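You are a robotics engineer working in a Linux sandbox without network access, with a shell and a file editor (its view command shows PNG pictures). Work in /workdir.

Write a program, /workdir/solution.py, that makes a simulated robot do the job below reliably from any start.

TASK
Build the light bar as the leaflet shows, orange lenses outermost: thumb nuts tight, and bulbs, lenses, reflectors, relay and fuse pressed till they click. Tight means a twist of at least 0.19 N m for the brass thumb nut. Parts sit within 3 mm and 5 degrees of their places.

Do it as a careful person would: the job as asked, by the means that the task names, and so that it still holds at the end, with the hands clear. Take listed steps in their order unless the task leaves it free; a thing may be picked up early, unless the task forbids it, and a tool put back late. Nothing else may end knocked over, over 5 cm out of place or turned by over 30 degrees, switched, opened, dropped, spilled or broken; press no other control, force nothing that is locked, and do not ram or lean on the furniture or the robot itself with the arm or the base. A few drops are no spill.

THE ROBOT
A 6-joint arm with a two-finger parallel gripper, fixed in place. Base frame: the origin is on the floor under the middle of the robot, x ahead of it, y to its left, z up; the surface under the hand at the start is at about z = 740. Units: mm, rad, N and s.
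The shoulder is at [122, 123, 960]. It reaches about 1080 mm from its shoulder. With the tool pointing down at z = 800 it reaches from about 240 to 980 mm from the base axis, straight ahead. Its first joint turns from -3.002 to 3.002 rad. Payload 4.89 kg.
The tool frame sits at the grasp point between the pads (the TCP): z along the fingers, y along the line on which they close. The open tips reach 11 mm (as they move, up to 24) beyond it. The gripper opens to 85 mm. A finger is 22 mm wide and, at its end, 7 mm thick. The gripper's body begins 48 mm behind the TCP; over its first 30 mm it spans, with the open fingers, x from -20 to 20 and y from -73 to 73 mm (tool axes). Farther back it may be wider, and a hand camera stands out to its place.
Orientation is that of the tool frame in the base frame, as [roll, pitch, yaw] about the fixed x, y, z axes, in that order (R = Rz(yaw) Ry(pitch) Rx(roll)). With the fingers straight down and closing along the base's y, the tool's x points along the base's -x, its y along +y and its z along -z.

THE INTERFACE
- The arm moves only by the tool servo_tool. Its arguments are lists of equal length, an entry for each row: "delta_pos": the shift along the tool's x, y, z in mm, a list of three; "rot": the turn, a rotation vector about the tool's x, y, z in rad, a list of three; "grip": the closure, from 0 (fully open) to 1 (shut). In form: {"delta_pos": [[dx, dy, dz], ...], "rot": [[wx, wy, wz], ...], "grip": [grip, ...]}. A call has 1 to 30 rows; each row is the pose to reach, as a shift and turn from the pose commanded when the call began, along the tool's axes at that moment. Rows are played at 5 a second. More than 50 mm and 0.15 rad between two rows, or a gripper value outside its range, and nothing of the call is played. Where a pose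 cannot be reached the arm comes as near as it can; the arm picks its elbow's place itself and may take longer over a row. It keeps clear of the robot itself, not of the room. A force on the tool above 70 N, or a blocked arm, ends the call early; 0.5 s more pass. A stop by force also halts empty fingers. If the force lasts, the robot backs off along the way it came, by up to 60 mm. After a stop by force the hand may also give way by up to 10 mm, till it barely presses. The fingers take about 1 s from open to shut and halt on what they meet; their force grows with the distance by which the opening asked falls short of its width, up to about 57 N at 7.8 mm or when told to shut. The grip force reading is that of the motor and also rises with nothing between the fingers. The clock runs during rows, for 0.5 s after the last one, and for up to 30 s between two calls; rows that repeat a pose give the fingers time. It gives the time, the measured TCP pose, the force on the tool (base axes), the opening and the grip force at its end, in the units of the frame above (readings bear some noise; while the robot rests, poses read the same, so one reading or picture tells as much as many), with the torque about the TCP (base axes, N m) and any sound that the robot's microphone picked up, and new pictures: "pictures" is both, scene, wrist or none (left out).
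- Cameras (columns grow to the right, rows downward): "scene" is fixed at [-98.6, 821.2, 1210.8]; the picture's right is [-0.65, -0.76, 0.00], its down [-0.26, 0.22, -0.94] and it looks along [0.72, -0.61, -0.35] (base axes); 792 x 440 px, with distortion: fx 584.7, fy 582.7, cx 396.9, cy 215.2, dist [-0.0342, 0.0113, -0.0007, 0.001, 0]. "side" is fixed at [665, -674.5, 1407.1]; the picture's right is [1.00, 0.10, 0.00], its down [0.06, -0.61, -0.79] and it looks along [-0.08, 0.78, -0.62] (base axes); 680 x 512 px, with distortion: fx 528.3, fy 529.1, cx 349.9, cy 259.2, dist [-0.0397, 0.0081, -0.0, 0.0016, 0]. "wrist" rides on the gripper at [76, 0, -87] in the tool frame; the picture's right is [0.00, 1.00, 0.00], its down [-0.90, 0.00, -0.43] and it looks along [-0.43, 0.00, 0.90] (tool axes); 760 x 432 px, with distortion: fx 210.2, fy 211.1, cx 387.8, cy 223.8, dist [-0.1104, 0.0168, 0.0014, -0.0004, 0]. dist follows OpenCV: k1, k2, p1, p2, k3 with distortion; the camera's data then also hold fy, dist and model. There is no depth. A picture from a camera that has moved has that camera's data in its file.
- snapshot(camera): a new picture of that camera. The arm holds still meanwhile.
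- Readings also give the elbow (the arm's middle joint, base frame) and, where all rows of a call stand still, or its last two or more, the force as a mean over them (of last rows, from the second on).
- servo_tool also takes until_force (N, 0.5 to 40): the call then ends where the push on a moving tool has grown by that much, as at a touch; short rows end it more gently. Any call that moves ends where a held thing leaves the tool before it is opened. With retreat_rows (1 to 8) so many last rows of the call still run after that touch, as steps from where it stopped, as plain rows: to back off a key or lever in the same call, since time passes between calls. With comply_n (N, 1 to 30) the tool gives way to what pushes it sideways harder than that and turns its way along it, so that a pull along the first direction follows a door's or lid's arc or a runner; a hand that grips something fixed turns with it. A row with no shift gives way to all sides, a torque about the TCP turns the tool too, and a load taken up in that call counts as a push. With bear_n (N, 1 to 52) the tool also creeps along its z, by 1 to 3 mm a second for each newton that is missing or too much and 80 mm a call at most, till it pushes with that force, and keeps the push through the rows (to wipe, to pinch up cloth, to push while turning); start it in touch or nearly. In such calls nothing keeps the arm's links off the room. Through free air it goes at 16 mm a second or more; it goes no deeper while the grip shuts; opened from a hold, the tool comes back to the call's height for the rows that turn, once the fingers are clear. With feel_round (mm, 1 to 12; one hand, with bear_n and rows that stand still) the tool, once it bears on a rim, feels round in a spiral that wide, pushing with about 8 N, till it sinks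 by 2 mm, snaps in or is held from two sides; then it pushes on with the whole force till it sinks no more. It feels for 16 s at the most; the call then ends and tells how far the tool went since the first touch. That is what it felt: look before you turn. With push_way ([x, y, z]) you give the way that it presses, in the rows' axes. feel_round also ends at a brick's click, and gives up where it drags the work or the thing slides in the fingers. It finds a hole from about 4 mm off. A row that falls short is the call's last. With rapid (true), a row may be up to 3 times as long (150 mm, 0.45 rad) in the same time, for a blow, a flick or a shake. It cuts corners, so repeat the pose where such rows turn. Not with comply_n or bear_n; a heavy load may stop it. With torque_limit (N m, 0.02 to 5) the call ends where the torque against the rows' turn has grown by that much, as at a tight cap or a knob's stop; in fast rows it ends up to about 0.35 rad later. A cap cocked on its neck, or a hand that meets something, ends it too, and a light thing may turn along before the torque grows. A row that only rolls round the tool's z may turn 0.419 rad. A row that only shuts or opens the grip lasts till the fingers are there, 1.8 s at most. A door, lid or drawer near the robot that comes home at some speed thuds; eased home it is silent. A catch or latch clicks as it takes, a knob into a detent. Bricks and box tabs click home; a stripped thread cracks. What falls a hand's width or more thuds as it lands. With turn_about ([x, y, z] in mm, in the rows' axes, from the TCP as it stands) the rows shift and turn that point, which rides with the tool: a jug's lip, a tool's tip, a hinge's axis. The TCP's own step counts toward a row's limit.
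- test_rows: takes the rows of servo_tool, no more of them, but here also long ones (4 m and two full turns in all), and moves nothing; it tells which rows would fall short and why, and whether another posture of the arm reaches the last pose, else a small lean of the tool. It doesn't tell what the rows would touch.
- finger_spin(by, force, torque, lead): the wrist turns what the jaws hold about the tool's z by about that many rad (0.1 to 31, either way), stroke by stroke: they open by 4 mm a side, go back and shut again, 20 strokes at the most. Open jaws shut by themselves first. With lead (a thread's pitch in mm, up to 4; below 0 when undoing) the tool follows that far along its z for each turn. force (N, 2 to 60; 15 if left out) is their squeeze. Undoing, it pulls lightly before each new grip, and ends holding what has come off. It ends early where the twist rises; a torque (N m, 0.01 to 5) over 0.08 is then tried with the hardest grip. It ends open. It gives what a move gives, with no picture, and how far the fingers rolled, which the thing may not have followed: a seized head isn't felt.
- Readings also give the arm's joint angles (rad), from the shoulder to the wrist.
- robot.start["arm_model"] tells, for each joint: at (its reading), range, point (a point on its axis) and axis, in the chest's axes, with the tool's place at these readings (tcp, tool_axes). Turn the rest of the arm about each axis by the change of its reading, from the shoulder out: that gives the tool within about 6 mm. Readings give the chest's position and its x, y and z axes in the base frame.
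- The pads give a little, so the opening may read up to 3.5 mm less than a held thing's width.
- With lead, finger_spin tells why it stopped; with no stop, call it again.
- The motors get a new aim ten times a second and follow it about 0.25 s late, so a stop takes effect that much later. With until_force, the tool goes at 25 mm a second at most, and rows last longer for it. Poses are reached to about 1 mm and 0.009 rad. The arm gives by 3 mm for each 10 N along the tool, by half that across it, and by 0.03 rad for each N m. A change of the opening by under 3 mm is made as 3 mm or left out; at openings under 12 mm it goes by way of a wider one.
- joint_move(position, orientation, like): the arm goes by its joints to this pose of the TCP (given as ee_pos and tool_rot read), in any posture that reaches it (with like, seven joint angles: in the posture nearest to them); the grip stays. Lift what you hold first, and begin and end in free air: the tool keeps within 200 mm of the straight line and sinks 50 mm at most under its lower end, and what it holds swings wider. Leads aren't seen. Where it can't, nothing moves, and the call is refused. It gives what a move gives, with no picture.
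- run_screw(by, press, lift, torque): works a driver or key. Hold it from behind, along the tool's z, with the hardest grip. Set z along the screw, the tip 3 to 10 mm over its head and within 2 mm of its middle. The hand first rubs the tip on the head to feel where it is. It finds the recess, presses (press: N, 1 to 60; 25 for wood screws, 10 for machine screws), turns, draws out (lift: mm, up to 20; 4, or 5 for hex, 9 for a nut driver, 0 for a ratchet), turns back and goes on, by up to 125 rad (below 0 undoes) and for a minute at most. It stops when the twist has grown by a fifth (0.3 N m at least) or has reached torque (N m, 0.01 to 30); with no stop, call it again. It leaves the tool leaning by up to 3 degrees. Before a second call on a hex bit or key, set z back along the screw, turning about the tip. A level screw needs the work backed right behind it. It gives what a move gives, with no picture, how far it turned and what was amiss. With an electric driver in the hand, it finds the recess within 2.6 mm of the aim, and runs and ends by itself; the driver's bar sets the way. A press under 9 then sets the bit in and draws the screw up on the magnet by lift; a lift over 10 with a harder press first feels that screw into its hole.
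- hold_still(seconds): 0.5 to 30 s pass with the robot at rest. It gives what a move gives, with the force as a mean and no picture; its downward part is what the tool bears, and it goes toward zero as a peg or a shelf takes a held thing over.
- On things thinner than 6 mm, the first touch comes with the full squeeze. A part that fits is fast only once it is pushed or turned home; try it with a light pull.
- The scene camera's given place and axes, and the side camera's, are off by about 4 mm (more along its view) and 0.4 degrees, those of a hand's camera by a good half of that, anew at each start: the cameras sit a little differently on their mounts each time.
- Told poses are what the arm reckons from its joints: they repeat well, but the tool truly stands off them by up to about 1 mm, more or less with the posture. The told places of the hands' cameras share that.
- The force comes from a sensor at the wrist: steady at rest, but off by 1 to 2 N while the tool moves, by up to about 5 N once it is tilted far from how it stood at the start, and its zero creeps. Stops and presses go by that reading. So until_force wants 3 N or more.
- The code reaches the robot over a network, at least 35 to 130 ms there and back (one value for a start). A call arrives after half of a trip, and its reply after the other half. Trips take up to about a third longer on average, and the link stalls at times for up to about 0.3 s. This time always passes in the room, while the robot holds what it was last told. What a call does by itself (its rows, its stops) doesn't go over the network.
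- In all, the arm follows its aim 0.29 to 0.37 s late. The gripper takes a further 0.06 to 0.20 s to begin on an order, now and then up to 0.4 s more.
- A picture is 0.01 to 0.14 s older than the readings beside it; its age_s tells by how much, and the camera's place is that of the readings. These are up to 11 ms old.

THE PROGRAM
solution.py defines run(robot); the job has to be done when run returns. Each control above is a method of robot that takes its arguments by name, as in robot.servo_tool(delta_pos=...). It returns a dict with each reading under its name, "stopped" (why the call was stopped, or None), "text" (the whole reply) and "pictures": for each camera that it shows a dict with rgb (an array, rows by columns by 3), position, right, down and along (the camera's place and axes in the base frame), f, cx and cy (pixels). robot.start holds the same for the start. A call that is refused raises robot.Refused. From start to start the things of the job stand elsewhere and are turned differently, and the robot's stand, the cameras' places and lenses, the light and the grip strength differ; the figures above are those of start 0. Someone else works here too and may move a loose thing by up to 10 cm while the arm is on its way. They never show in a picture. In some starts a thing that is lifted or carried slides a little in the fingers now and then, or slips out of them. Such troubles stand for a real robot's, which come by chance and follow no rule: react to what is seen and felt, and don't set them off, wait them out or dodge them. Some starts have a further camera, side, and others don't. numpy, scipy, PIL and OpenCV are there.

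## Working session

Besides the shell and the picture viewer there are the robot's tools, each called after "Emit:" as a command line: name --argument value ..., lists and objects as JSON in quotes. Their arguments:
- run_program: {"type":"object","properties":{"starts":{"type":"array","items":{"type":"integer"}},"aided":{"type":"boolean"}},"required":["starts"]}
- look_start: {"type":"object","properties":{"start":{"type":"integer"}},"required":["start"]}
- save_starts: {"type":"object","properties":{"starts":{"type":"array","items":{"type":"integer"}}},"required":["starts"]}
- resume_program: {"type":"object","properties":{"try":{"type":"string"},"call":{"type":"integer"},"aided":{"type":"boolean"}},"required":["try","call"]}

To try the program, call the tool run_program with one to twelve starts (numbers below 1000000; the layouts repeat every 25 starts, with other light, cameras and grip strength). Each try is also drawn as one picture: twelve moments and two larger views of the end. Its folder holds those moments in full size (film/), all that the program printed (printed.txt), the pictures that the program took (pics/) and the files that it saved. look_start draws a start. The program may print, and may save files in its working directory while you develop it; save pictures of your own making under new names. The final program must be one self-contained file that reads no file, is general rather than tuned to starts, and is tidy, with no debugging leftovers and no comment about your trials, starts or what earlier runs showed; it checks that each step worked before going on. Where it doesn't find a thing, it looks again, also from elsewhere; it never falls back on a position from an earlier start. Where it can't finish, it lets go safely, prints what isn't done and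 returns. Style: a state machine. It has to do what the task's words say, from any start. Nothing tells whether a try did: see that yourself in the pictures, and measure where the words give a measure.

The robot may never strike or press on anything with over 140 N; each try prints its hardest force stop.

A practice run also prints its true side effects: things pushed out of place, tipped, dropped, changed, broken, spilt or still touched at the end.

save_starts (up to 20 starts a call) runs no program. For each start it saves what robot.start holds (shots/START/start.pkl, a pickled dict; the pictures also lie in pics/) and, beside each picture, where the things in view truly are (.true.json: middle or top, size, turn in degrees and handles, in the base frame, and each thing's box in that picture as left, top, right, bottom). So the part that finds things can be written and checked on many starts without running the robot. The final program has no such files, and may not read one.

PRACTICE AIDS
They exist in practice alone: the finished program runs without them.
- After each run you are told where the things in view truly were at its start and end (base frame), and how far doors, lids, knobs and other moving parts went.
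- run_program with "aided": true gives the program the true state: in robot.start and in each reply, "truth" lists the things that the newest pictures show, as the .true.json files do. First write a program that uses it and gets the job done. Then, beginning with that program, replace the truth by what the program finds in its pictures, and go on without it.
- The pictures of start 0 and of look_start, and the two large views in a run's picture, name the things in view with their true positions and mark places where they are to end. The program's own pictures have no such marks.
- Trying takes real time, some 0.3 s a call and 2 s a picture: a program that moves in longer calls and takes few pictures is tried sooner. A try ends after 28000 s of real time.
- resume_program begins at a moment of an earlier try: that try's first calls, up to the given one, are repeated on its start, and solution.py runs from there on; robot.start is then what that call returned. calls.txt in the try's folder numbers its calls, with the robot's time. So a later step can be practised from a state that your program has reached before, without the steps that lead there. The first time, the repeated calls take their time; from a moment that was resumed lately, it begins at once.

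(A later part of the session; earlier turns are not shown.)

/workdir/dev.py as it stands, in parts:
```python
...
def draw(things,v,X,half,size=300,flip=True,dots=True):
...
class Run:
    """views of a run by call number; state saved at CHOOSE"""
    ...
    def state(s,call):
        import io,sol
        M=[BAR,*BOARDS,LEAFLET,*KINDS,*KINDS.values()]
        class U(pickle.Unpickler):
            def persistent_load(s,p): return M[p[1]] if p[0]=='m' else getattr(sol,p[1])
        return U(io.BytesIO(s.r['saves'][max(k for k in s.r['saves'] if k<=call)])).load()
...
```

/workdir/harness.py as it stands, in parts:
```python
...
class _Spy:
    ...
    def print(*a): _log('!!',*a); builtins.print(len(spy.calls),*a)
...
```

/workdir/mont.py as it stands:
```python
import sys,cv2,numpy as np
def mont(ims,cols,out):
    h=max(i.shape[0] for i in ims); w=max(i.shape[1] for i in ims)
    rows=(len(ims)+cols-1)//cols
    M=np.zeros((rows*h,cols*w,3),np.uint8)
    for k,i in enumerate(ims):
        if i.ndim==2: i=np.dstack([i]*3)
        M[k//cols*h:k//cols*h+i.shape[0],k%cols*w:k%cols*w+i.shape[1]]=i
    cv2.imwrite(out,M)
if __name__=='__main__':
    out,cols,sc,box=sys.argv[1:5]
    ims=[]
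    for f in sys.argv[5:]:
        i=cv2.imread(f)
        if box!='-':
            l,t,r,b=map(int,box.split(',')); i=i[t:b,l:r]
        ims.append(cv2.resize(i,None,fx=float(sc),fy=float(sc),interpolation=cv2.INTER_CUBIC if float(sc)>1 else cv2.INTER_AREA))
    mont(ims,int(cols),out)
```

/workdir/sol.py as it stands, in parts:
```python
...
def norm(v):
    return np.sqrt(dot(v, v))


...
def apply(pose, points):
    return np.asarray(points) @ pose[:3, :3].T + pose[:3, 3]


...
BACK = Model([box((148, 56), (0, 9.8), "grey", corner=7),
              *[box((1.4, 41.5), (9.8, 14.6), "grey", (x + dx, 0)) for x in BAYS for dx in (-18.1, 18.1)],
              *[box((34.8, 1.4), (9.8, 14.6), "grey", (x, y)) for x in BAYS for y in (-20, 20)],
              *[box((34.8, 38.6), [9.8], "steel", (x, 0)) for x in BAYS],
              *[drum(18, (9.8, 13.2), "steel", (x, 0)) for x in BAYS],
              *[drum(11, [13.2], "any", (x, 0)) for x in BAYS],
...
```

```bash
cd /workdir && cat src/65_plan.py src/70_arm.py
```

```text
# ---------------------------------------------------------------- planning grips

def hand_corners(opening):
    """Outermost points of the fingers, the gripper's body and the camera, in the tool frame."""
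    half, tip = opening / 2, finger_tip(opening)
    ledges = [(11, half, tip), (11, half + 8, tip), (14, half + 31, tip - 46),
              (20, max(half + 31, 66), -60), (36, 36, -75)]
    return np.array([(a * x, b * y, z) for x, y, z in ledges for a in (-1, 1) for b in (-1, 1)]
                    + [(x, y, z) for x, z in ((98, -75), (108, -100)) for y in (-24, 24)])


def hand_skin(opening):
    """Points spread over the faces between those corners."""
    pairs = hand_corners(opening).reshape(-1, 2, 3)
    rungs = np.linspace(pairs[:, 0], pairs[:, 1], 9, axis=1)
    return np.vstack([np.linspace(rungs[:-4], rungs[2:-2], 4).reshape(-1, 3), *rungs[-2:]])


def drawn_back(tool):
    """Where the fingers set out for a grip: straight over it, or back along them if one is lower than the other."""
    return shift(25 * Z) @ tool if abs(tool[2, 1]) < 0.07 else tool @ shift(-25 * Z)


def headroom(points, opening):
    """How far the hand can advance along its z before it meets any of the points (in the tool frame)."""
    x, y, z = np.abs(points[:, 0]), np.abs(points[:, 1]), points[:, 2]
    out, tip = y - opening / 2, finger_tip(opening)
    front = np.select(
        [(x < 11.3) & (out > -0.3) & (out < 8), (x < 15) & (out > 0) & (out < 33), (x < 21) & (out < 20),
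         (x < 21) & (y < max(opening / 2 + 33, 68)),
         (np.hypot(x, y) < 46) | (np.abs(points[:, 0] - 70) < 40) & (y < 26)],
        [tip, tip - 17 - 1.1 * np.maximum(out - 8, 0), tip - 38, -45, -72], -1000)
    return (z - front).min(initial=1000)


@dataclass
class Move:
    """Takes a part, seen in `pose`, with the tool at `grip` in its frame, and brings it to `target`."""
    cost: float
    pose: np.ndarray = None
    grip: np.ndarray = None
    width: float = 0.0
    opening: float = 0.0
    target: np.ndarray = None
    final: bool = False
    skew: float = 0.0
    drag: np.ndarray = None  # how far the open fingers draw the part along to give it the skew


class Planner:
    SAFE_HEIGHT = 72  # above the table, for the lowest point of the hand and of what it holds
    RELEASE = 9  # how much wider than a part the fingers open to let it go

    def __init__(self, kinematics, bench):
        self.kinematics, self.bench = kinematics, bench

    def outward(self, point):
        return unit((point - self.kinematics.origin) * [1, 1, 0])

    def raised(self, pose, load=NOTHING):
        """The pose, lifted till the hand and the load's points (in the tool frame) are at the safe height."""
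        points = apply(pose, np.vstack([hand_corners(0), hand_corners(85), load]))
        safe = np.maximum(self.bench.cloth.under(points) + 10, self.bench.level + self.SAFE_HEIGHT)
        return shift(Z * (safe - points[:, 2]).max(initial=0)) @ pose

    def path(self, start, end, load):
        """Rows that take the arm by its joints from one posture to another, high enough; None if it is barred."""
        ends = [self.kinematics.chain(posture)[0][2, 3] for posture in (start, end)]
        for count in itertools.accumulate(itertools.repeat(1), lambda count, _: int(1.15 * count) + 1):
            poses = []
            for share in np.linspace(0, 1, count + 1):
                pose = self.kinematics.chain(start + (end - start) * share)[0]
                pose[2, 3] = max(pose[2, 3], ends[0] + (ends[1] - ends[0]) * share)
                poses.append(self.raised(pose, load))
            if all(rows_between(a, b) == 1 for a, b in zip(poses, poses[1:])) or count > 150:
                postures = [self.kinematics.solve(pose) for pose in poses[1:-1]]
                return poses if all(posture is None or self.arm_is_clear(posture) for posture in postures) else None

    def low_path(self, start, end, part, load, opening):
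        """Rows from over one pose to over another that keep the hand and the load's points (in the tool frame)
        just above all that they pass; None if the arm can't go that way."""
        postures = [self.kinematics.solve(pose) for pose in (start, end)]
        if any(posture is None for posture in postures):
            return None
        pads, points = Z * finger_tip(opening), np.vstack([hand_skin(opening), load])
        margins, relief = 6 + 0.11 * norm(points - pads), Relief(self.bench.obstacles(part), 4)
        for count in itertools.count(2):
            poses = [self.kinematics.chain(posture)[0] for posture in np.linspace(*postures, count)]
            places = np.linspace(apply(start, pads), apply(end, pads), count)
            poses = [shift(place - apply(pose, pads)) @ pose for pose, place in zip(poses, places)]
            if all(rows_between(a, b, 18) == 1 for a, b in zip(poses, poses[1:])):
                break
        tops = [np.maximum(relief.under(apply(pose, points)), self.bench.floor(apply(pose, points))) for pose in poses]
        heights = [(top + margins - points @ pose[2, :3]).max() for top, pose in zip(tops, poses)]
        heights = ndimage.maximum_filter1d([start[2, 3], *heights, end[2, 3]], 3)[1:-1]
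        for pose, height in zip(poses, heights):
            pose[2, 3] = height
        postures = [self.kinematics.solve(pose) for pose in poses]
        return poses if all(posture is not None and self.arm_is_clear(posture) for posture in postures) else None

    def viewpoint(self, eye, way, lean):
        """A pose that has the camera at or near `eye`, facing a level `way`, with the fingers leaning that way."""
        for back, more, higher in sorted(itertools.product(range(0, 300, 20), (0, -0.2, 0.2, -0.4), (0, 40, 100)),
                                         key=lambda change: change[0] + 150 * abs(change[1]) + change[2]):
            pose = turn(Z, heading(way)) @ turn(Y, -lean - more) @ DOWN @ shift(-Mount.STATED[:3, 3])
            pose = self.raised(shift(eye - back * self.outward(eye) + higher * Z) @ pose)
            if self.effort(pose) < np.inf:
                return pose
        return None

    def close_ups(self, point, height, swivel=0.0):
        way = turn(Z, swivel)[:3, :3] @ self.outward(point)
        eyes = [point + height * (Z - back * way + side * np.cross(Z, way))
                for back, side in ((0.1, 0.6), (0.75, 0), (0.1, -0.6))]
        return [self.viewpoint(eye, way, 22 * DEG) for eye in eyes]

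    def arm_is_clear(self, posture):
        pose, joints = self.kinematics.chain(posture)
        links = np.vstack([np.linspace(a, b, 5) for a, b in zip(joints, [*joints[1:], apply(pose, -130 * Z)])])
        least = np.maximum(self.bench.cloth.under(links) + 15, self.bench.level + 62)
        if any(links[:, 2] < least) or joints[:, 2].min() < self.bench.level + 85:
            return False
        if not self.bench.leaflet:
            return True
        hand = apply(pose, hand_corners(60))
        offset = np.abs(apply(inverse(self.bench.leaflet.pose), np.vstack([links, hand])) - LEAFLET.middle)
        gaps = norm(np.maximum(offset - np.ptp(LEAFLET.corners, axis=0) / 2, 0))
        return gaps[:len(links)].min() > 75 and gaps[len(links):].min() > 10

    def effort(self, pose):
        """How awkward a pose of the tool is; infinite where the arm can't take it."""
        lean = angle_between(pose[:3, 2], -Z)
        posture = self.kinematics.solve(pose) if lean < 63 * DEG else None
        if posture is None or not self.arm_is_clear(posture):
            return np.inf
        strain = 0.02 * posture[5] ** 2 + 0.15 / posture[2] + 0.2 / np.sin(posture[4]) - 0.2
        return lean ** 2 + 3 * max(lean - 0.85, 0) + strain

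    def room(self, pose, opening, obstacles):
        """How far the hand can advance from the pose and still keep off the floor and the obstacles."""
        corners = apply(pose, hand_corners(opening))
        above = corners[:, 2] - self.bench.floor(corners) - np.where(np.arange(len(corners)) < 8, 1.0, 4.0)
        return min(above.min() / -pose[2, 2], headroom(apply(inverse(pose), obstacles), opening) - 0.8)

    def admits(self, tool, width, part):
        """Whether the hand can stand at this pose with the part in its fingers."""
        return self.effort(tool) < np.inf and self.room(tool, width, self.bench.obstacles(part)) > -1

    def options(self, poses, grip, bias=0.0):
        """The part's poses that a grip reaches, easiest first. `bias` counts against its top pointing outward."""
        efforts = [(self.effort(pose @ grip) + bias * (1 + pose[:3, 2] @ self.outward(pose[:3, 3])), k)
                   for k, pose in enumerate(poses) if pose[2, :3] @ grip[:3, 2] < -0.45]
        return [(effort, poses[k]) for effort, k in sorted(efforts) if effort < np.inf]

    def best_move(self, part, targets, final, skew=0.0):
        """The cheapest way to bring the part to one of the target poses in one grip, if there is any.
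        With `skew`, the fingers first turn it by that much where it lies."""
        kind, best, by_axis = KINDS[part.model], Move(12.0), final and part.model is NUT
        obstacles, reach = self.bench.obstacles(part), 135 + part.model.radius
        far = np.sign(part.pose[:3, 0] @ self.outward(part.middle))
        pivot = 45 * far if part.model in PLATES and abs(skew) < 10 * DEG else 0
        turning = about(part.middle + pivot * part.pose[:3, 0], turn(Z, skew))
        part = Thing(part.model, turning @ part.pose)
        here = np.vstack([obstacles[norm(obstacles - part.middle) < reach], part.cloud[::3]])
        there = obstacles[norm(obstacles - targets[0][:3, 3]) < reach]
        choices, poses = [], twins(part.model, part.pose, False)
        for grip, width, face in kind.grips:
            picks = self.options(poses, grip) if not by_axis or grip[2, 2] < -0.999 else []
            places = self.options(targets, grip, 0 if final else 0.5) if picks else []
            if places and not (skew and part.model in PLATES and far * grip[0, 3] > -40):
                choices.append((picks[0][0] + places[0][0], grip, width, face, picks, places))
        for least, centred, width, face, picks, places in sorted(choices, key=lambda choice: choice[0]):
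            for slide in (0,) if by_axis else (0, -3, 3, -6, 6, -9, 9, -13, 13):
                grip, lever = centred @ shift(slide, 0, -finger_tip(width)), abs(slide) + abs(centred[0, 3])
                band = face[np.abs(face[:, 0] - slide) < 11] - (slide, 0)
                if not len(band):
                    continue
                deepest = centred[2, 3] - NUT_HOLD if by_axis else min(band[:, 1].min() + 20, band[:, 1].max() + 3)
                bound = least + hold_cost(band, deepest, lever)
                starts = [(effort + 2 / spare, pose, width + 2 * spare,
                           min(self.room(pose @ grip, width + gap, here) for gap in (2, spare, 2 * spare)))
                          for effort, pose in picks if bound + effort - picks[0][0] + 0.25 < best.cost
                          for spare in np.array([8, 4.5, 2.2]) + 16 * abs(skew)]
                starts = [start for start in starts if start[3] > band[:, 1].min() + 2.5]
                ends = [(effort, target, min(self.room(target @ grip, width + gap, there) for gap in (0, self.RELEASE)))
                        for effort, target in places if starts and bound + effort - places[0][0] < best.cost]
                for start, end in itertools.product(frontier(starts), frontier(ends)):
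                    depth = min(start[-1], end[-1], deepest)
                    pads = apply(start[1], centred[:3, 3])
                    move = Move(start[0] + end[0] + hold_cost(band, depth, lever), start[1], grip @ shift(Z * depth),
                                width, start[2], end[1], final, skew, pads - apply(inverse(turning), pads))
                    if move.cost < best.cost and self.can_lift(move, part.model):
                        best = move
        return best if best.pose is not None else None

    def can_lift(self, move, model):
        load = apply(inverse(move.grip), model.corners)
        return all(self.effort(tool) < np.inf and self.effort(self.raised(drawn_back(tool), load)) < np.inf
                   for tool in (shift(-move.drag) @ move.pose @ move.grip, move.target @ move.grip))

    def to_seat(self, part, job, skew=0.0):
        targets = twins(part.model, shift(Z * job.kind.drop) @ self.bench.seat(job), True)
        return self.best_move(part, targets, True, skew)

    def next_move(self, part, job):
        """The thing to move and how: the part to its seat if one grip will do, else to a handier place,
        else it or a neighbour to a free place, if need be as it lies."""
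        for skew in np.array([0, 5, -5, 9, -9, 12, -12, 16, -16, 22, -22]) * DEG:
            move = self.to_seat(part, job, skew) if not skew or part.model in PLATES else None
            move = move or self.aside(part, job, skew)
            if move:
                return part, move
        for other in [part, *sorted(self.bench.neighbours(part), key=lambda other: norm(other.middle - part.middle))]:
            move = self.aside(other, any_way_up=True) if other in self.bench.loose else None
            if move:
                return other, move
        return part, None

    def free_spots(self, part):
        """Level places between the boards with room round them, the handiest first."""
        corners = self.bench.board_corners()
        low, high = corners.min(0), corners.max(0)
        grid = np.mgrid[low[0]:high[0]:15, low[1]:high[1]:15].reshape(2, -1).T
        grid = grid[self.bench.within(grid, -35)]
        spots = np.column_stack([grid, self.bench.floor(np.insert(grid, 2, self.bench.level, axis=1))])
        space = cKDTree(self.bench.obstacles(part)[:, :2]).query(grid)[0] - min(part.model.radius, 45)
        reach = norm(grid - self.kinematics.origin[:2])
        costs = 60 / np.maximum(space + 10, 0.1) + np.abs(reach - 580) / 150 + norm(spots - part.middle) / 1000
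        chosen = []
        for spot in spots[np.argsort(costs)][np.sort(costs) < 12]:
            if all(norm(spot - other) > 60 for other in chosen):
                chosen.append(spot)
        return chosen[:3]

    def aside(self, part, job=None, skew=0.0, any_way_up=False):
        """A move to a free place. With a job, it leaves the part so that it can then go to its seat,
        or failing that, a step nearer to that."""
        halfway, taken = None, cKDTree(self.bench.obstacles(part)[:, :2])
        as_it_lies = max((X, Y, Z, -X, -Y, -Z), key=lambda up: up @ part.pose[2, :3])
        rests = KINDS[part.model].rests + (as_it_lies,) * any_way_up
        if part.model in PLATES and as_it_lies[2] == 0:
            rests = (Z, unit(Z + as_it_lies))  # held by its faces, it is put down aslant and sinks flat when let go
        for spot in self.free_spots(part):
            for up in rests:
                lying = swing(up, Z) @ shift(-part.model.middle)
                lying[2, 3] -= apply(lying, part.model.corners)[:, 2].min()
                targets = [shift(spot) @ turn(Z, yaw * DEG) @ lying @ turn(Z, spin)
                           for yaw in range(0, 360, 20) for spin in (0, np.pi)[:1 + (up[2] == 0)]]
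                targets = [pose for pose in targets
                           if taken.query(apply(pose, part.model.cloud[::4])[:, :2])[0].min() > 4]
                for _ in range(4):
                    move = self.best_move(part, targets, False, skew) if targets else None
                    if not move:
                        break
                    if not job or self.leads_on(part, move.target, job):
                        return move
                    halfway = halfway or move
                    targets = [target for target in targets if not alike(part.model, target, move.target, 30 * DEG)]
            if halfway:
                break
        return halfway

    def leads_on(self, part, pose, job):
        actual, part.pose = part.pose, pose
        move, part.pose = self.to_seat(part, job), actual
        return move is not None


def rows_between(pose, other, step=46.0):
    change = inverse(pose) @ other
    return int(max(norm(change[:3, 3]) / step, norm(rotvec(change)) / 0.138)) + 1


def twins(model, pose, all_round):
    """Poses in which the part looks the same; the first has its y level."""
    if model not in ROUND:
        return [pose, pose @ turn(Z, np.pi)][:1 + all_round]
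    level = np.arctan2(pose[2, 1], pose[2, 0]) if abs(pose[2, 2]) < 0.999 else 0
    return [pose @ turn(Z, level + spin * DEG) for spin in range(0, 360 if all_round else 180, 15)]


def frontier(options):
    """Drops the options (cost first, room last) that a cheaper one with as much room makes needless."""
    kept = []
    for option in sorted(options, key=lambda option: option[0]):
        if not kept or option[-1] > kept[-1][-1] + 0.2:
            kept.append(option)
    return kept


def hold_cost(band, depth, lever):
    """How insecure a hold is, from the points of the gripped face that lie in line with the pads."""
    held = band[band[:, 1] < depth]
    bite = np.minimum(depth - held[:, 1], 11 - np.abs(held[:, 0])).max(initial=0)
    if bite < 2.5:
        return np.inf
    return 5 / bite + (5 + norm(held.mean(0)) / 4) / (norm(held.std(0)) + 0.1) + lever / 40


# ---------------------------------------------------------------- moving the arm

class Setback(Exception):
    """A step didn't go as planned."""


class Arm:
    FULL_OPENING = 85.3
    SLACK = np.repeat([0.6, 0.006], 3)  # how far the tool may rest from the commanded pose
    GIVE = 0.35  # mm per N

    def __init__(self, robot, planner):
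        self.robot, self.planner, self.mount = robot, planner, Mount()
        self.snaps = 0  # parts heard going home
        self.clicks = 0  # the same, less those heard coming out and those already counted as fitted
        self.note(robot.start)
        self.aim, self.asked_opening, self.tare = self.pose, self.opening, self.force

    def note(self, reply):
        self.reply, self.stopped = reply, reply.get("stopped")
        self.pose = frame(Rotation.from_euler("xyz", reply["tool_rot"]).as_matrix(), reply["ee_pos"])
        self.posture = np.delete(reply["joint angles"], 2)
        self.opening, self.force, self.twist = reply["grip_width"], np.array(reply["wrist_force"]), reply["moment"][2]
        for sound in re.findall("snap|click|pop", str(reply.get("heard"))):
            self.snaps += sound != "pop"
            self.clicks += -1 if sound == "pop" else 1

    @property
    def push(self):
        """How hard the hand presses down."""
        return self.force[2] - self.tare[2]

    def view(self):
        return View(self.reply["pictures"]["wrist"], self.pose[:3, 3], self.opening, self.mount)

    def play(self, poses, look=False, **options):
        """Goes through the poses, one a row, till it is stopped; `look` takes a picture at the end.
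        Rows count from the commanded pose, which isn't told: `aim` keeps track of it."""
        grip = float(np.clip(1 - self.asked_opening / self.FULL_OPENING, 0, 1))
        for first in range(0, len(poses), 30):
            batch, shifts, turns = poses[first:first + 30], [], [np.zeros(3)]
            for row in inverse(self.aim) @ np.array(batch):
                short = rotvec(row)
                turns.append(min(short, short - 2 * np.pi * unit(short), key=lambda way: norm(way - turns[-1])))
                shifts.append(row[:3, 3].tolist())
            picture = "wrist" if look and first + 30 >= len(poses) else "none"
            self.note(self.robot.servo_tool(delta_pos=shifts, rot=np.array(turns[1:]).tolist(),
                                            grip=[grip] * len(batch), pictures=picture, **options))
            gap = step_between(batch[-1], self.pose)
            self.aim = nudged(batch[-1], gap - 0.85 * np.clip(gap, -self.SLACK, self.SLACK))
            if self.stopped:
                break

    def line(self, *poses, step=46.0):
        rows = [self.aim]
        for pose in poses:
            start, count = rows[-1], rows_between(rows[-1], pose, step)
            rows += [nudged(start, step_between(start, pose) * (k + 1) / count) for k in range(count)]
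        return rows[1:]

    def glide(self, *poses, step=46.0, look=False):
        """Moves in straight lines through free air."""
        self.play(self.line(*poses, step=step) + [poses[-1]] * look, look)
        if self.stopped:
            raise Setback(self.stopped.split(";")[0])
        self.tare = self.force
        return self.view() if look else None

    def rise(self, load=NOTHING):
        above = self.planner.raised(self.aim, load)
        if above[2, 3] > self.aim[2, 3] + 3:
            self.glide(above, step=20)

    def route(self, pose, load=NOTHING):
        """Rows that lead to the pose, nearer to the base if the leaflet is in the way; None if there is no way."""
        kinematics = self.planner.kinematics
        drawn_in = [shift(kinematics.origin + 450 * self.planner.outward(end[:3, 3])) @ frame(end[:3, :3])
                    for end in (self.pose, pose)]
        for stops in ([pose], [*drawn_in, pose], [*map(upright, drawn_in), pose]):
            postures = [self.posture] + [kinematics.solve(stop) for stop in stops]
            if all(posture is not None for posture in postures):
                legs = [self.planner.path(a, b, load) for a, b in zip(postures, postures[1:])]
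                if all(legs):
                    return [row for leg in legs for row in leg[1:]]
        return None

    def travel(self, pose, opening, load=NOTHING, look=False):
        """Rises to the safe height and goes to the pose."""
        self.rise(load)
        self.asked_opening, rows = opening, self.route(pose, load)
        if not rows:
            raise Setback("the arm has no clear way")
        return self.glide(*rows, look=look)

    def feel(self, *poses, force=5.0, step=5.0, look=False):
        """Moves slowly in straight lines, and tells whether it touched something on the way."""
        self.play(self.line(*poses, step=step), look, until_force=force)
        return bool(self.stopped)

    def bear(self, force, poses, **options):
        """Presses straight down while it goes through the poses."""
        self.play(poses, bear_n=force, push_way=(-self.aim[2, :3]).tolist(), **options)

    def press(self, force, seconds):
        """Presses straight down, and gives way to the sideways force that the last push has built up."""
        relief = np.clip(0.5 * self.GIVE * (self.force - self.tare), -2, 2) * [1, 1, 0]
        self.bear(force, [shift(relief * (self.push > 10)) @ self.aim] * round(5 * seconds))

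    def ease(self):
        """Takes the push off, by as much as the arm has given under it."""
        for _ in range(4):
            if self.push > 3:
                self.play([shift(Z * self.GIVE * self.push) @ self.aim])

    def open_to(self, opening):
        self.asked_opening = opening
        self.play([self.aim])

    def rolls(self, angle, step=0.41):
        """Rows that turn the last joint to the given reading."""
        change = angle - self.posture[5]
        return [self.aim @ turn(Z, roll) for roll in np.linspace(0, change, int(abs(change) / step) + 2)[1:]]
```

```bash
cd /workdir && grep -n "^[A-Z_]* left\|^[A-Z_]* right\|!!" runs/052_start177/log.txt | sed -n 20,60p | cut -c1-120; cat > t48.py <<'E'
from dev import *
import sys
ims=[]
for name in ('052_start177','052_start196'):
    r=Run(name); pr=open(r.dir+'/printed.txt').read().split('\n'); k0=int([l for l in pr if 'lamp back: the part has slipped' in l][-1].split()[0]); print(name,k0,pr[:6])
    b=r.state(k0+1)[0]; X0=[t for t in b.loose if t.model is BACK]; c=min(X0,key=lambda t:norm(t.middle-b.bar.middle)).middle; print(c)
    ks=[k for k in sorted(r.files) if k>k0][:9]; print(ks)
    ims+=[draw([],r[k],c,110,300) for k in ks]
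mont(ims,5,'v/o.png')
E
OMP_NUM_THREADS=1 python t48.py
```

```text
155:ALIGN right gasket @93 real462
164:INSERT right gasket @97 real472
170:!! right gasket: the part has slipped out
171:RECOVER right gasket @101 real478
174:FIND_BAR right gasket @103 real483
179:INSPECT right gasket @107 real492
183:INSPECT right gasket @110 real503
188:PICK right gasket @113 real536
193:SET_DOWN right gasket @116 real553
201:INSPECT right gasket @122 real570
207:PICK right gasket @126 real586
212:ALIGN right gasket @129 real598
221:INSERT right gasket @133 real613
226:PRESS right gasket @134 real618
229:CHECK right gasket @134 real618
233:INSPECT left lamp back @136 real621
238:PICK left lamp back @139 real628
243:ALIGN left lamp back @142 real637
252:INSERT left lamp back @146 real648
258:!! left lamp back: the part has slipped out
259:RECOVER left lamp back @150 real654
264:FIND_BAR left lamp back @154 real673
269:INSPECT left lamp back @158 real682
279:SURVEY left lamp back @167 real726
325:SURVEY left lamp back @211 real1056
372:SURVEY left lamp back @256 real1433
419:SURVEY left lamp back @301 real1739
466:FINISH left lamp back @346 real1990
468:!! Not done: left lamp back, right lamp back
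052_start177 150 ['46 left gasket: the part has slipped out', '101 right gasket: the part has slipped out', '150 left lamp back: the part has slipped out', '347 Not done: left lamp back, right lamp back', 'done 2/4 calls 347 real 2004', '']
[689.52 614.77 755.49]
[156, 157, 158, 159, 160, 161, 162, 163, 164]
052_start196 133 ['46 left gasket: the part has slipped out', '101 right gasket: the part has slipped out', '133 left lamp back: the part has slipped out', '331 Not done: left lamp back, right lamp back', 'done 2/4 calls 331 real 2024', '']
[696.63 619.91 754.83]
[140, 141, 142, 143, 144, 145, 146, 147, 148]/workdir/dev.py:26: RuntimeWarning: divide by zero encountered in scalar divide
  im=cv2.warpAffine(v.rgb,M,(size,size),flags=cv2.INTER_CUBIC); im=bgr(im*min(2.2,120/im.mean()))
```

View /workdir/v/o.png

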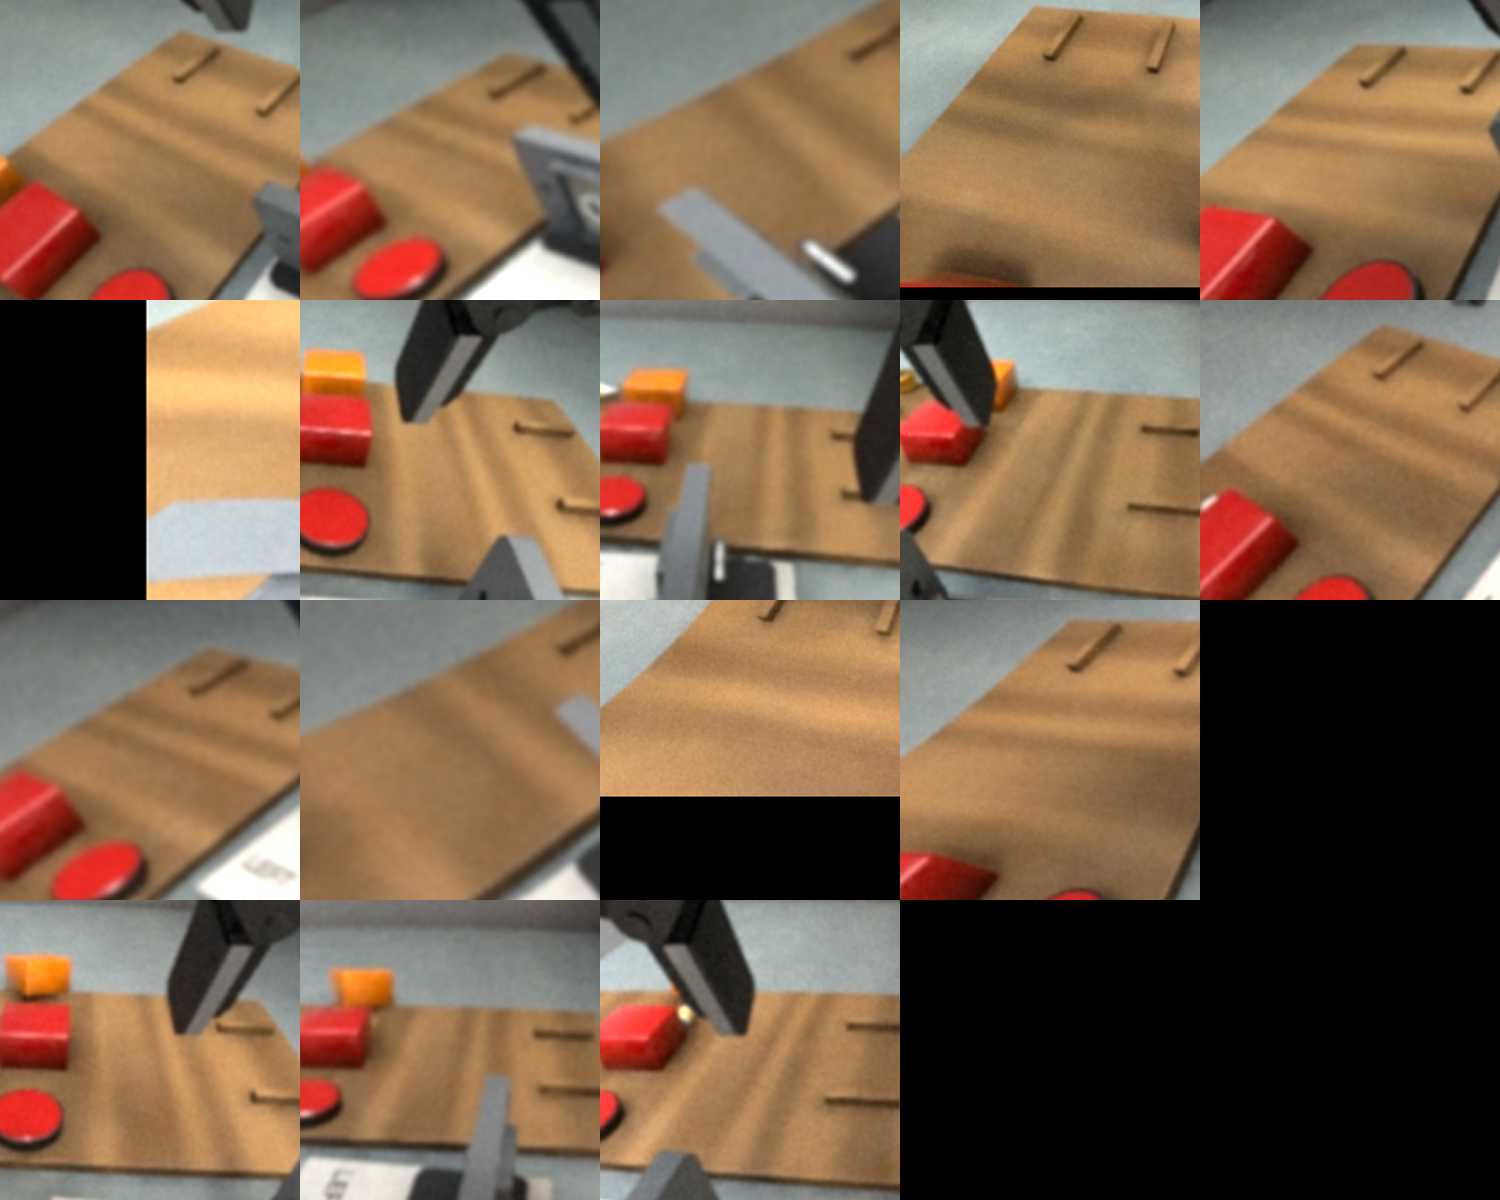

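```bash
cd /workdir && cat > t48.py <<'E'
from dev import *
import sys
ims=[]
for name in ('052_start177','052_start196'):
    r=Run(name); pr=open(r.dir+'/printed.txt').read().split('\n'); k0=int([l for l in pr if 'lamp back: the part has slipped' in l][-1].split()[0])
    b=r.state(k0+1)[0]; c=apply(b.bar.pose,[-140,26,40]); print(c)
    ks=[k for k in sorted(r.files) if k>k0][3:13]; print(ks)
    ims+=[draw([],r[k],c,105,280) for k in ks]
mont(ims,5,'v/o.png')
E
OMP_NUM_THREADS=1 python t48.py; sed -n 252,279p runs/052_start177/log.txt | cut -c1-170; cat src/40_fit.py
```

```text
[683.01 417.69 779.57]
[159, 160, 161, 162, 163, 164, 165, 166, 167, 168]
[716.57 411.11 778.93]
[143, 144, 145, 146, 147, 148, 149, 150, 151, 152]
INSERT left lamp back @146 real648
   TEST DROP seat [-3.5   0.38  0.  ]
   #147 t465 servo1  [679.5, 418.1, 802.1] F[-0.1, 0.0, -1.1] Mz0.0 w56.1 g57.5  
   #148 t466 servo1  [679.6, 418.1, 802.1] F[0.0, -0.1, -0.2] Mz0.0 w66.0 g0.2  
   #149 t467 servo1  [679.5, 418.0, 813.9] F[-0.1, -0.1, -0.6] Mz0.0 w66.0 g0.0  
   #150 t469 servo1  [678.1, 418.6, 821.8] F[-6.3, -1.4, 16.2] Mz0.06 w20.7 g59.3  
!! left lamp back: the part has slipped out
RECOVER left lamp back @150 real654
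   #151 t470 servo1  [678.2, 418.8, 827.1] F[-6.3, -0.7, 13.0] Mz0.0 w17.1 g59.7  
   #152 t470 servo1  [678.0, 418.8, 828.4] F[-6.1, 0.0, 6.0] Mz-0.02 w15.9 g59.8  
   #153 t471 servo1  [677.7, 418.6, 828.5] F[-5.8, 1.5, 1.9] Mz-0.15 w15.9 g60.0  
   #154 t473 servo1  [677.7, 418.8, 828.4] F[0.0, 0.3, -0.5] Mz0.0 w65.7 g0.1  
FIND_BAR left lamp back @154 real673
   #155 t474 servo1  [679.5, 418.2, 834.2] F[0.2, 0.4, -0.5] Mz0.0 w65.7 g0.1  
   #156 t477 servo12P  [685.2, 424.5, 918.1] F[0.4, 0.1, -0.9] Mz0.01 w85.2 g0.2  
   #157 t479 servo6P  [613.5, 253.9, 917.8] F[0.2, 0.5, -0.6] Mz-0.02 w85.2 g0.1  
   #158 t481 servo6P  [790.8, 195.0, 919.1] F[0.0, 0.6, -0.4] Mz-0.03 w85.2 g0.0  
INSPECT left lamp back @158 real682
   #159 t485 servo10P  [757.4, 513.2, 857.3] F[0.2, 0.3, -0.2] Mz-0.03 w85.2 g0.0  
   #160 t487 servo5P  [673.0, 417.4, 857.4] F[0.9, 0.4, 0.0] Mz-0.02 w85.2 g0.0  
   #161 t489 servo4P  [775.0, 340.4, 857.1] F[0.1, 0.6, -0.4] Mz-0.03 w85.2 g0.1  
   #162 t499 servo14P  [577.7, 494.5, 863.0] F[0.2, 0.2, 0.2] Mz0.03 w85.2 g0.0  
   #163 t501 servo4P  [678.7, 408.4, 862.9] F[-0.3, 0.4, 0.1] Mz0.0 w85.2 g0.2  
   #164 t502 servo5P  [755.6, 516.4, 863.1] F[0.0, 0.2, -0.4] Mz0.02 w85.2 g0.0  
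   #165 t507 servo19P  [782.9, 442.1, 863.1] F[0.2, 0.4, -0.6] Mz-0.03 w85.2 g0.0  
   #166 t509 servo4P  [669.1, 422.9, 863.1] F[0.2, 0.6, -0.2] Mz-0.04 w85.2 g0.0  
   #167 t510 servo4P  [711.3, 296.2, 863.1] F[0.0, 0.7, -0.8] Mz-0.04 w85.2 g0.1  
SURVEY left lamp back @167 real726
# ---------------------------------------------------------------- fitting models to pictures

def visible(points, view, things):
    shown = view.shows(points)
    for thing in things:
        if shown.any():
            shown[shown] = ~thing.hides(points[shown], view.eye)
    return shown


class Tracing:
    """The edges of a thing that one view shows, and the picture's edges that lie nearest to them."""

    def __init__(self, thing, view, others):
        index = thing.model.outline(apply(inverse(thing.pose), view.eye))
        self.index = index[visible(apply(thing.pose, thing.model.points[index]), view, [thing, *others])]
        self.model, self.view = thing.model, view

    def match(self, pose, reach):
        """Searches `reach` pixels to both sides of each edge sample. Sets, for each of them: its place, the
        picture's shift for a shift in space, the offset found, its weight, and how well the edge is borne out."""
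        self.points = apply(pose, self.model.points[self.index])
        pixel, *moved = self.view.project(self.points + np.vstack([np.zeros(3), np.eye(3) / 4])[:, None])
        jacobian = np.stack(moved - pixel, axis=-1) * 4
        along = np.einsum("nik,nk->ni", jacobian, self.model.ways[self.index] @ pose[:3, :3].T)
        self.length = norm(along) * self.model.lengths[self.index]
        along = unit(along)
        across = along[:, ::-1] * [1, -1]
        self.slope = np.einsum("ni,nik->nk", across, jacobian)
        steps = np.arange(-reach - 1, reach + 1.1, 0.5)
        strip = self.view.sample(pixel[:, None, None] + across[:, None, None] * steps[:, None]
                                 + along[:, None, None] * np.array([-0.75, 0.75])[:, None, None])
        profile = strip[:, 0] + strip[:, 1]
        rise = norm(profile[:, 2:] - profile[:, :-2]) ** 2 / 4
        skew = norm(strip[:, 1, 1:-1] - strip[:, 0, 1:-1]) ** 2 / 2.25
        contrast = np.maximum(rise - 2 * skew, 0) / (rise + (2.5 + 0.01 * norm(profile[:, 1:-1])) ** 2)
        linear = norm(profile[:, 2:] ** 2 - profile[:, :-2] ** 2) ** 2
        left, peak, right = linear[:, :-2], linear[:, 1:-1], linear[:, 2:]
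        offset = steps[2:-2] + 0.25 * (right - left) / np.maximum(2 * peak - left - right, 1e-6)
        strength = contrast[:, 1:-1] * ((peak >= left) & (peak > right))
        best = np.arange(len(pixel)), (strength * np.exp(-(offset / reach) ** 2)).argmax(1)
        self.offset = np.clip(offset[best], -reach, reach)
        self.support = strength[best] * np.exp(-(self.offset / 1.0) ** 2)
        self.weight = strength[best] * self.length / (1 + (3 * self.offset / reach) ** 2)
        gap = pixel[cKDTree(pixel).query(pixel, min(7, len(pixel)))[1]] - pixel[:, None]
        beside, ahead = np.abs(dot(gap, across[:, None])), np.abs(dot(gap, along[:, None]))
        self.weight[((beside > 0.4 + 0.5 * ahead) & (beside < 3)).any(1)] *= 0.25
        return self

    def rows(self, pivot):
        return np.hstack([self.slope, np.cross(self.points - pivot, self.slope)])


def trace(thing, views, others):
    tracings = [Tracing(thing, view, others) for view in views]
    return [tracing for tracing in tracings if len(tracing.index) > 5]


def solve_step(rows, offsets, weights, stiffness, drift):
    """A least-squares step that also pulls back the drift from the first guess, as stiffly as given."""
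    weighted = rows.T * weights
    return np.linalg.solve(weighted @ rows + stiffness, weighted @ offsets - stiffness @ drift)


def leeway(*sigmas, axes=np.eye(3)):
    """The stiffness that lets a fit shift and turn about this much along and about the given axes."""
    both = np.kron(np.eye(2), axes)
    return both @ np.diag(np.array(sigmas, float) ** -2) @ both.T


FREE = leeway(5, 5, 5, 0.3, 0.3, 0.3)
SLIDING = leeway(5, 5, 0.01, 1e-5, 1e-5, 0.3)
FAIR, GOOD = 0.5, 0.85  # of likeness


def fit(thing, views, others=(), stiffness=FREE, reaches=(4, 3, 2, 2), rounds=2):
    """Moves the thing till its edges lie on those of the pictures.
    Returns the length in pixels of the edges that do, and that of all its edges in view."""
    drift, tracings = np.zeros(6), []
    for reach in reaches:
        tracings = trace(thing, views, others)
        for _ in range(rounds if tracings else 0):
            pivot = thing.middle
            rows = np.vstack([tracing.match(thing.pose, reach).rows(pivot) for tracing in tracings])
            step = solve_step(rows, np.concatenate([t.offset for t in tracings]),
                              np.concatenate([t.weight for t in tracings]), stiffness, drift)
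            thing.pose = shift(step[:3]) @ about(pivot, turn(step[3:])) @ thing.pose
            drift += step
    return sum(t.support @ t.length for t in tracings), sum(t.length.sum() for t in tracings) + 10


def skin_seen(thing, view, others=()):
    """The places of the thing's skin that the view shows, and their paints."""
    points, normals = apply(thing.pose, thing.model.skin), thing.model.normals @ thing.pose[:3, :3].T
    shown = (dot(normals, unit(view.eye - points)) > 0.35) & (thing.model.paints != BITS["any"])
    shown[shown] = visible(points[shown] + 0.3 * normals[shown], view, [thing, *others])
    return points[shown], thing.model.paints[shown]


def paint_share(thing, views, others=()):
    """The share of the thing's skin that has the right colour in the pictures."""
    right, total = 0, 3
    for view in views:
        points, paints = skin_seen(thing, view, others)
        right += np.count_nonzero(view.lookup(points, view.paints) & (paints | BITS["any"]))
        total += len(points)
    return right / total


def likeness(thing, views, others=(), stiffness=FREE, reaches=(4, 3, 2, 2)):
    """Fits the thing and tells, from 0 to about 1, how well its edges and colours agree with the pictures."""
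    borne, length = fit(thing, views, others, stiffness, reaches)
    return borne / length * paint_share(thing, views, others) / thing.model.clearness


def merit(thing, views, others, reaches):
    """Fits the thing, sets its likeness, and tells how much of the pictures it explains."""
    borne, length = fit(thing, views, others, FREE, reaches)
    share = paint_share(thing, views, others)
    thing.likeness = borne / length * share / thing.model.clearness
    return (borne - 0.12 * length) * share


def evolve(poses, brood, chance, pivot, spreads, score):
    """Tries random steps from each pose, turning it about a point of its own; returns the best with their scores."""
    tries = np.repeat(poses, brood, axis=0)
    steps = chance.normal(0, 1, (len(tries), 6)) * spreads
    steps[::brood] = 0
    pivots = tries[:, :3, :3] @ pivot + tries[:, :3, 3] + steps[:, :3]
    tries[:, :3, :3] = Rotation.from_rotvec(steps[:, 3:]).as_matrix() @ tries[:, :3, :3]
    tries[:, :3, 3] = pivots - tries[:, :3, :3] @ pivot
    scores = score(tries).reshape(-1, brood)
    return tries[np.arange(len(poses)) * brood + scores.argmax(1)], scores.max(1)


def calibrate(mount, thing, views):
    """Finds how the camera sits on the hand from views of one thing with the hand turned and leaning."""
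    stiffness = np.diag(np.array([10, 10, 3, 1e-4, 1e-4, 0.1, 3, 3, 3, 0.01, 0.01, 0.01]) ** -2.0)
    drift = np.zeros(12)
    for reach in (10, 8, 6, 4, 3, 2, 2, 2):
        tracings = [tracing.match(thing.pose, reach) for tracing in trace(thing, views, ())]
        rows = np.vstack([np.hstack([t.rows(thing.pose[:3, 3]),
                                     -t.rows(t.view.eye) @ np.kron(np.eye(2), t.view.tool[:3, :3])])
                          for t in tracings])
        step = solve_step(rows, np.concatenate([t.offset for t in tracings]),
                          np.concatenate([t.weight for t in tracings]), stiffness, drift)
        thing.pose, mount.pose = nudged(thing.pose, step[:6]), nudged(mount.pose, step[6:])
        drift += step


def balance(mount, thing, views):
    """Takes the camera's white from a thing that is mostly white."""
    colours = np.vstack([view.lookup(skin_seen(thing, view)[0], view.rgb) for view in views])
    colours = colours[(colours.max(1) < 248) & (colours.min(1) > 100)]
    if len(colours) > 300:
        mount.white = np.median(colours / colours.mean(1, keepdims=True), axis=0)
    for view in views:
        vars(view).pop("paints", None)
```

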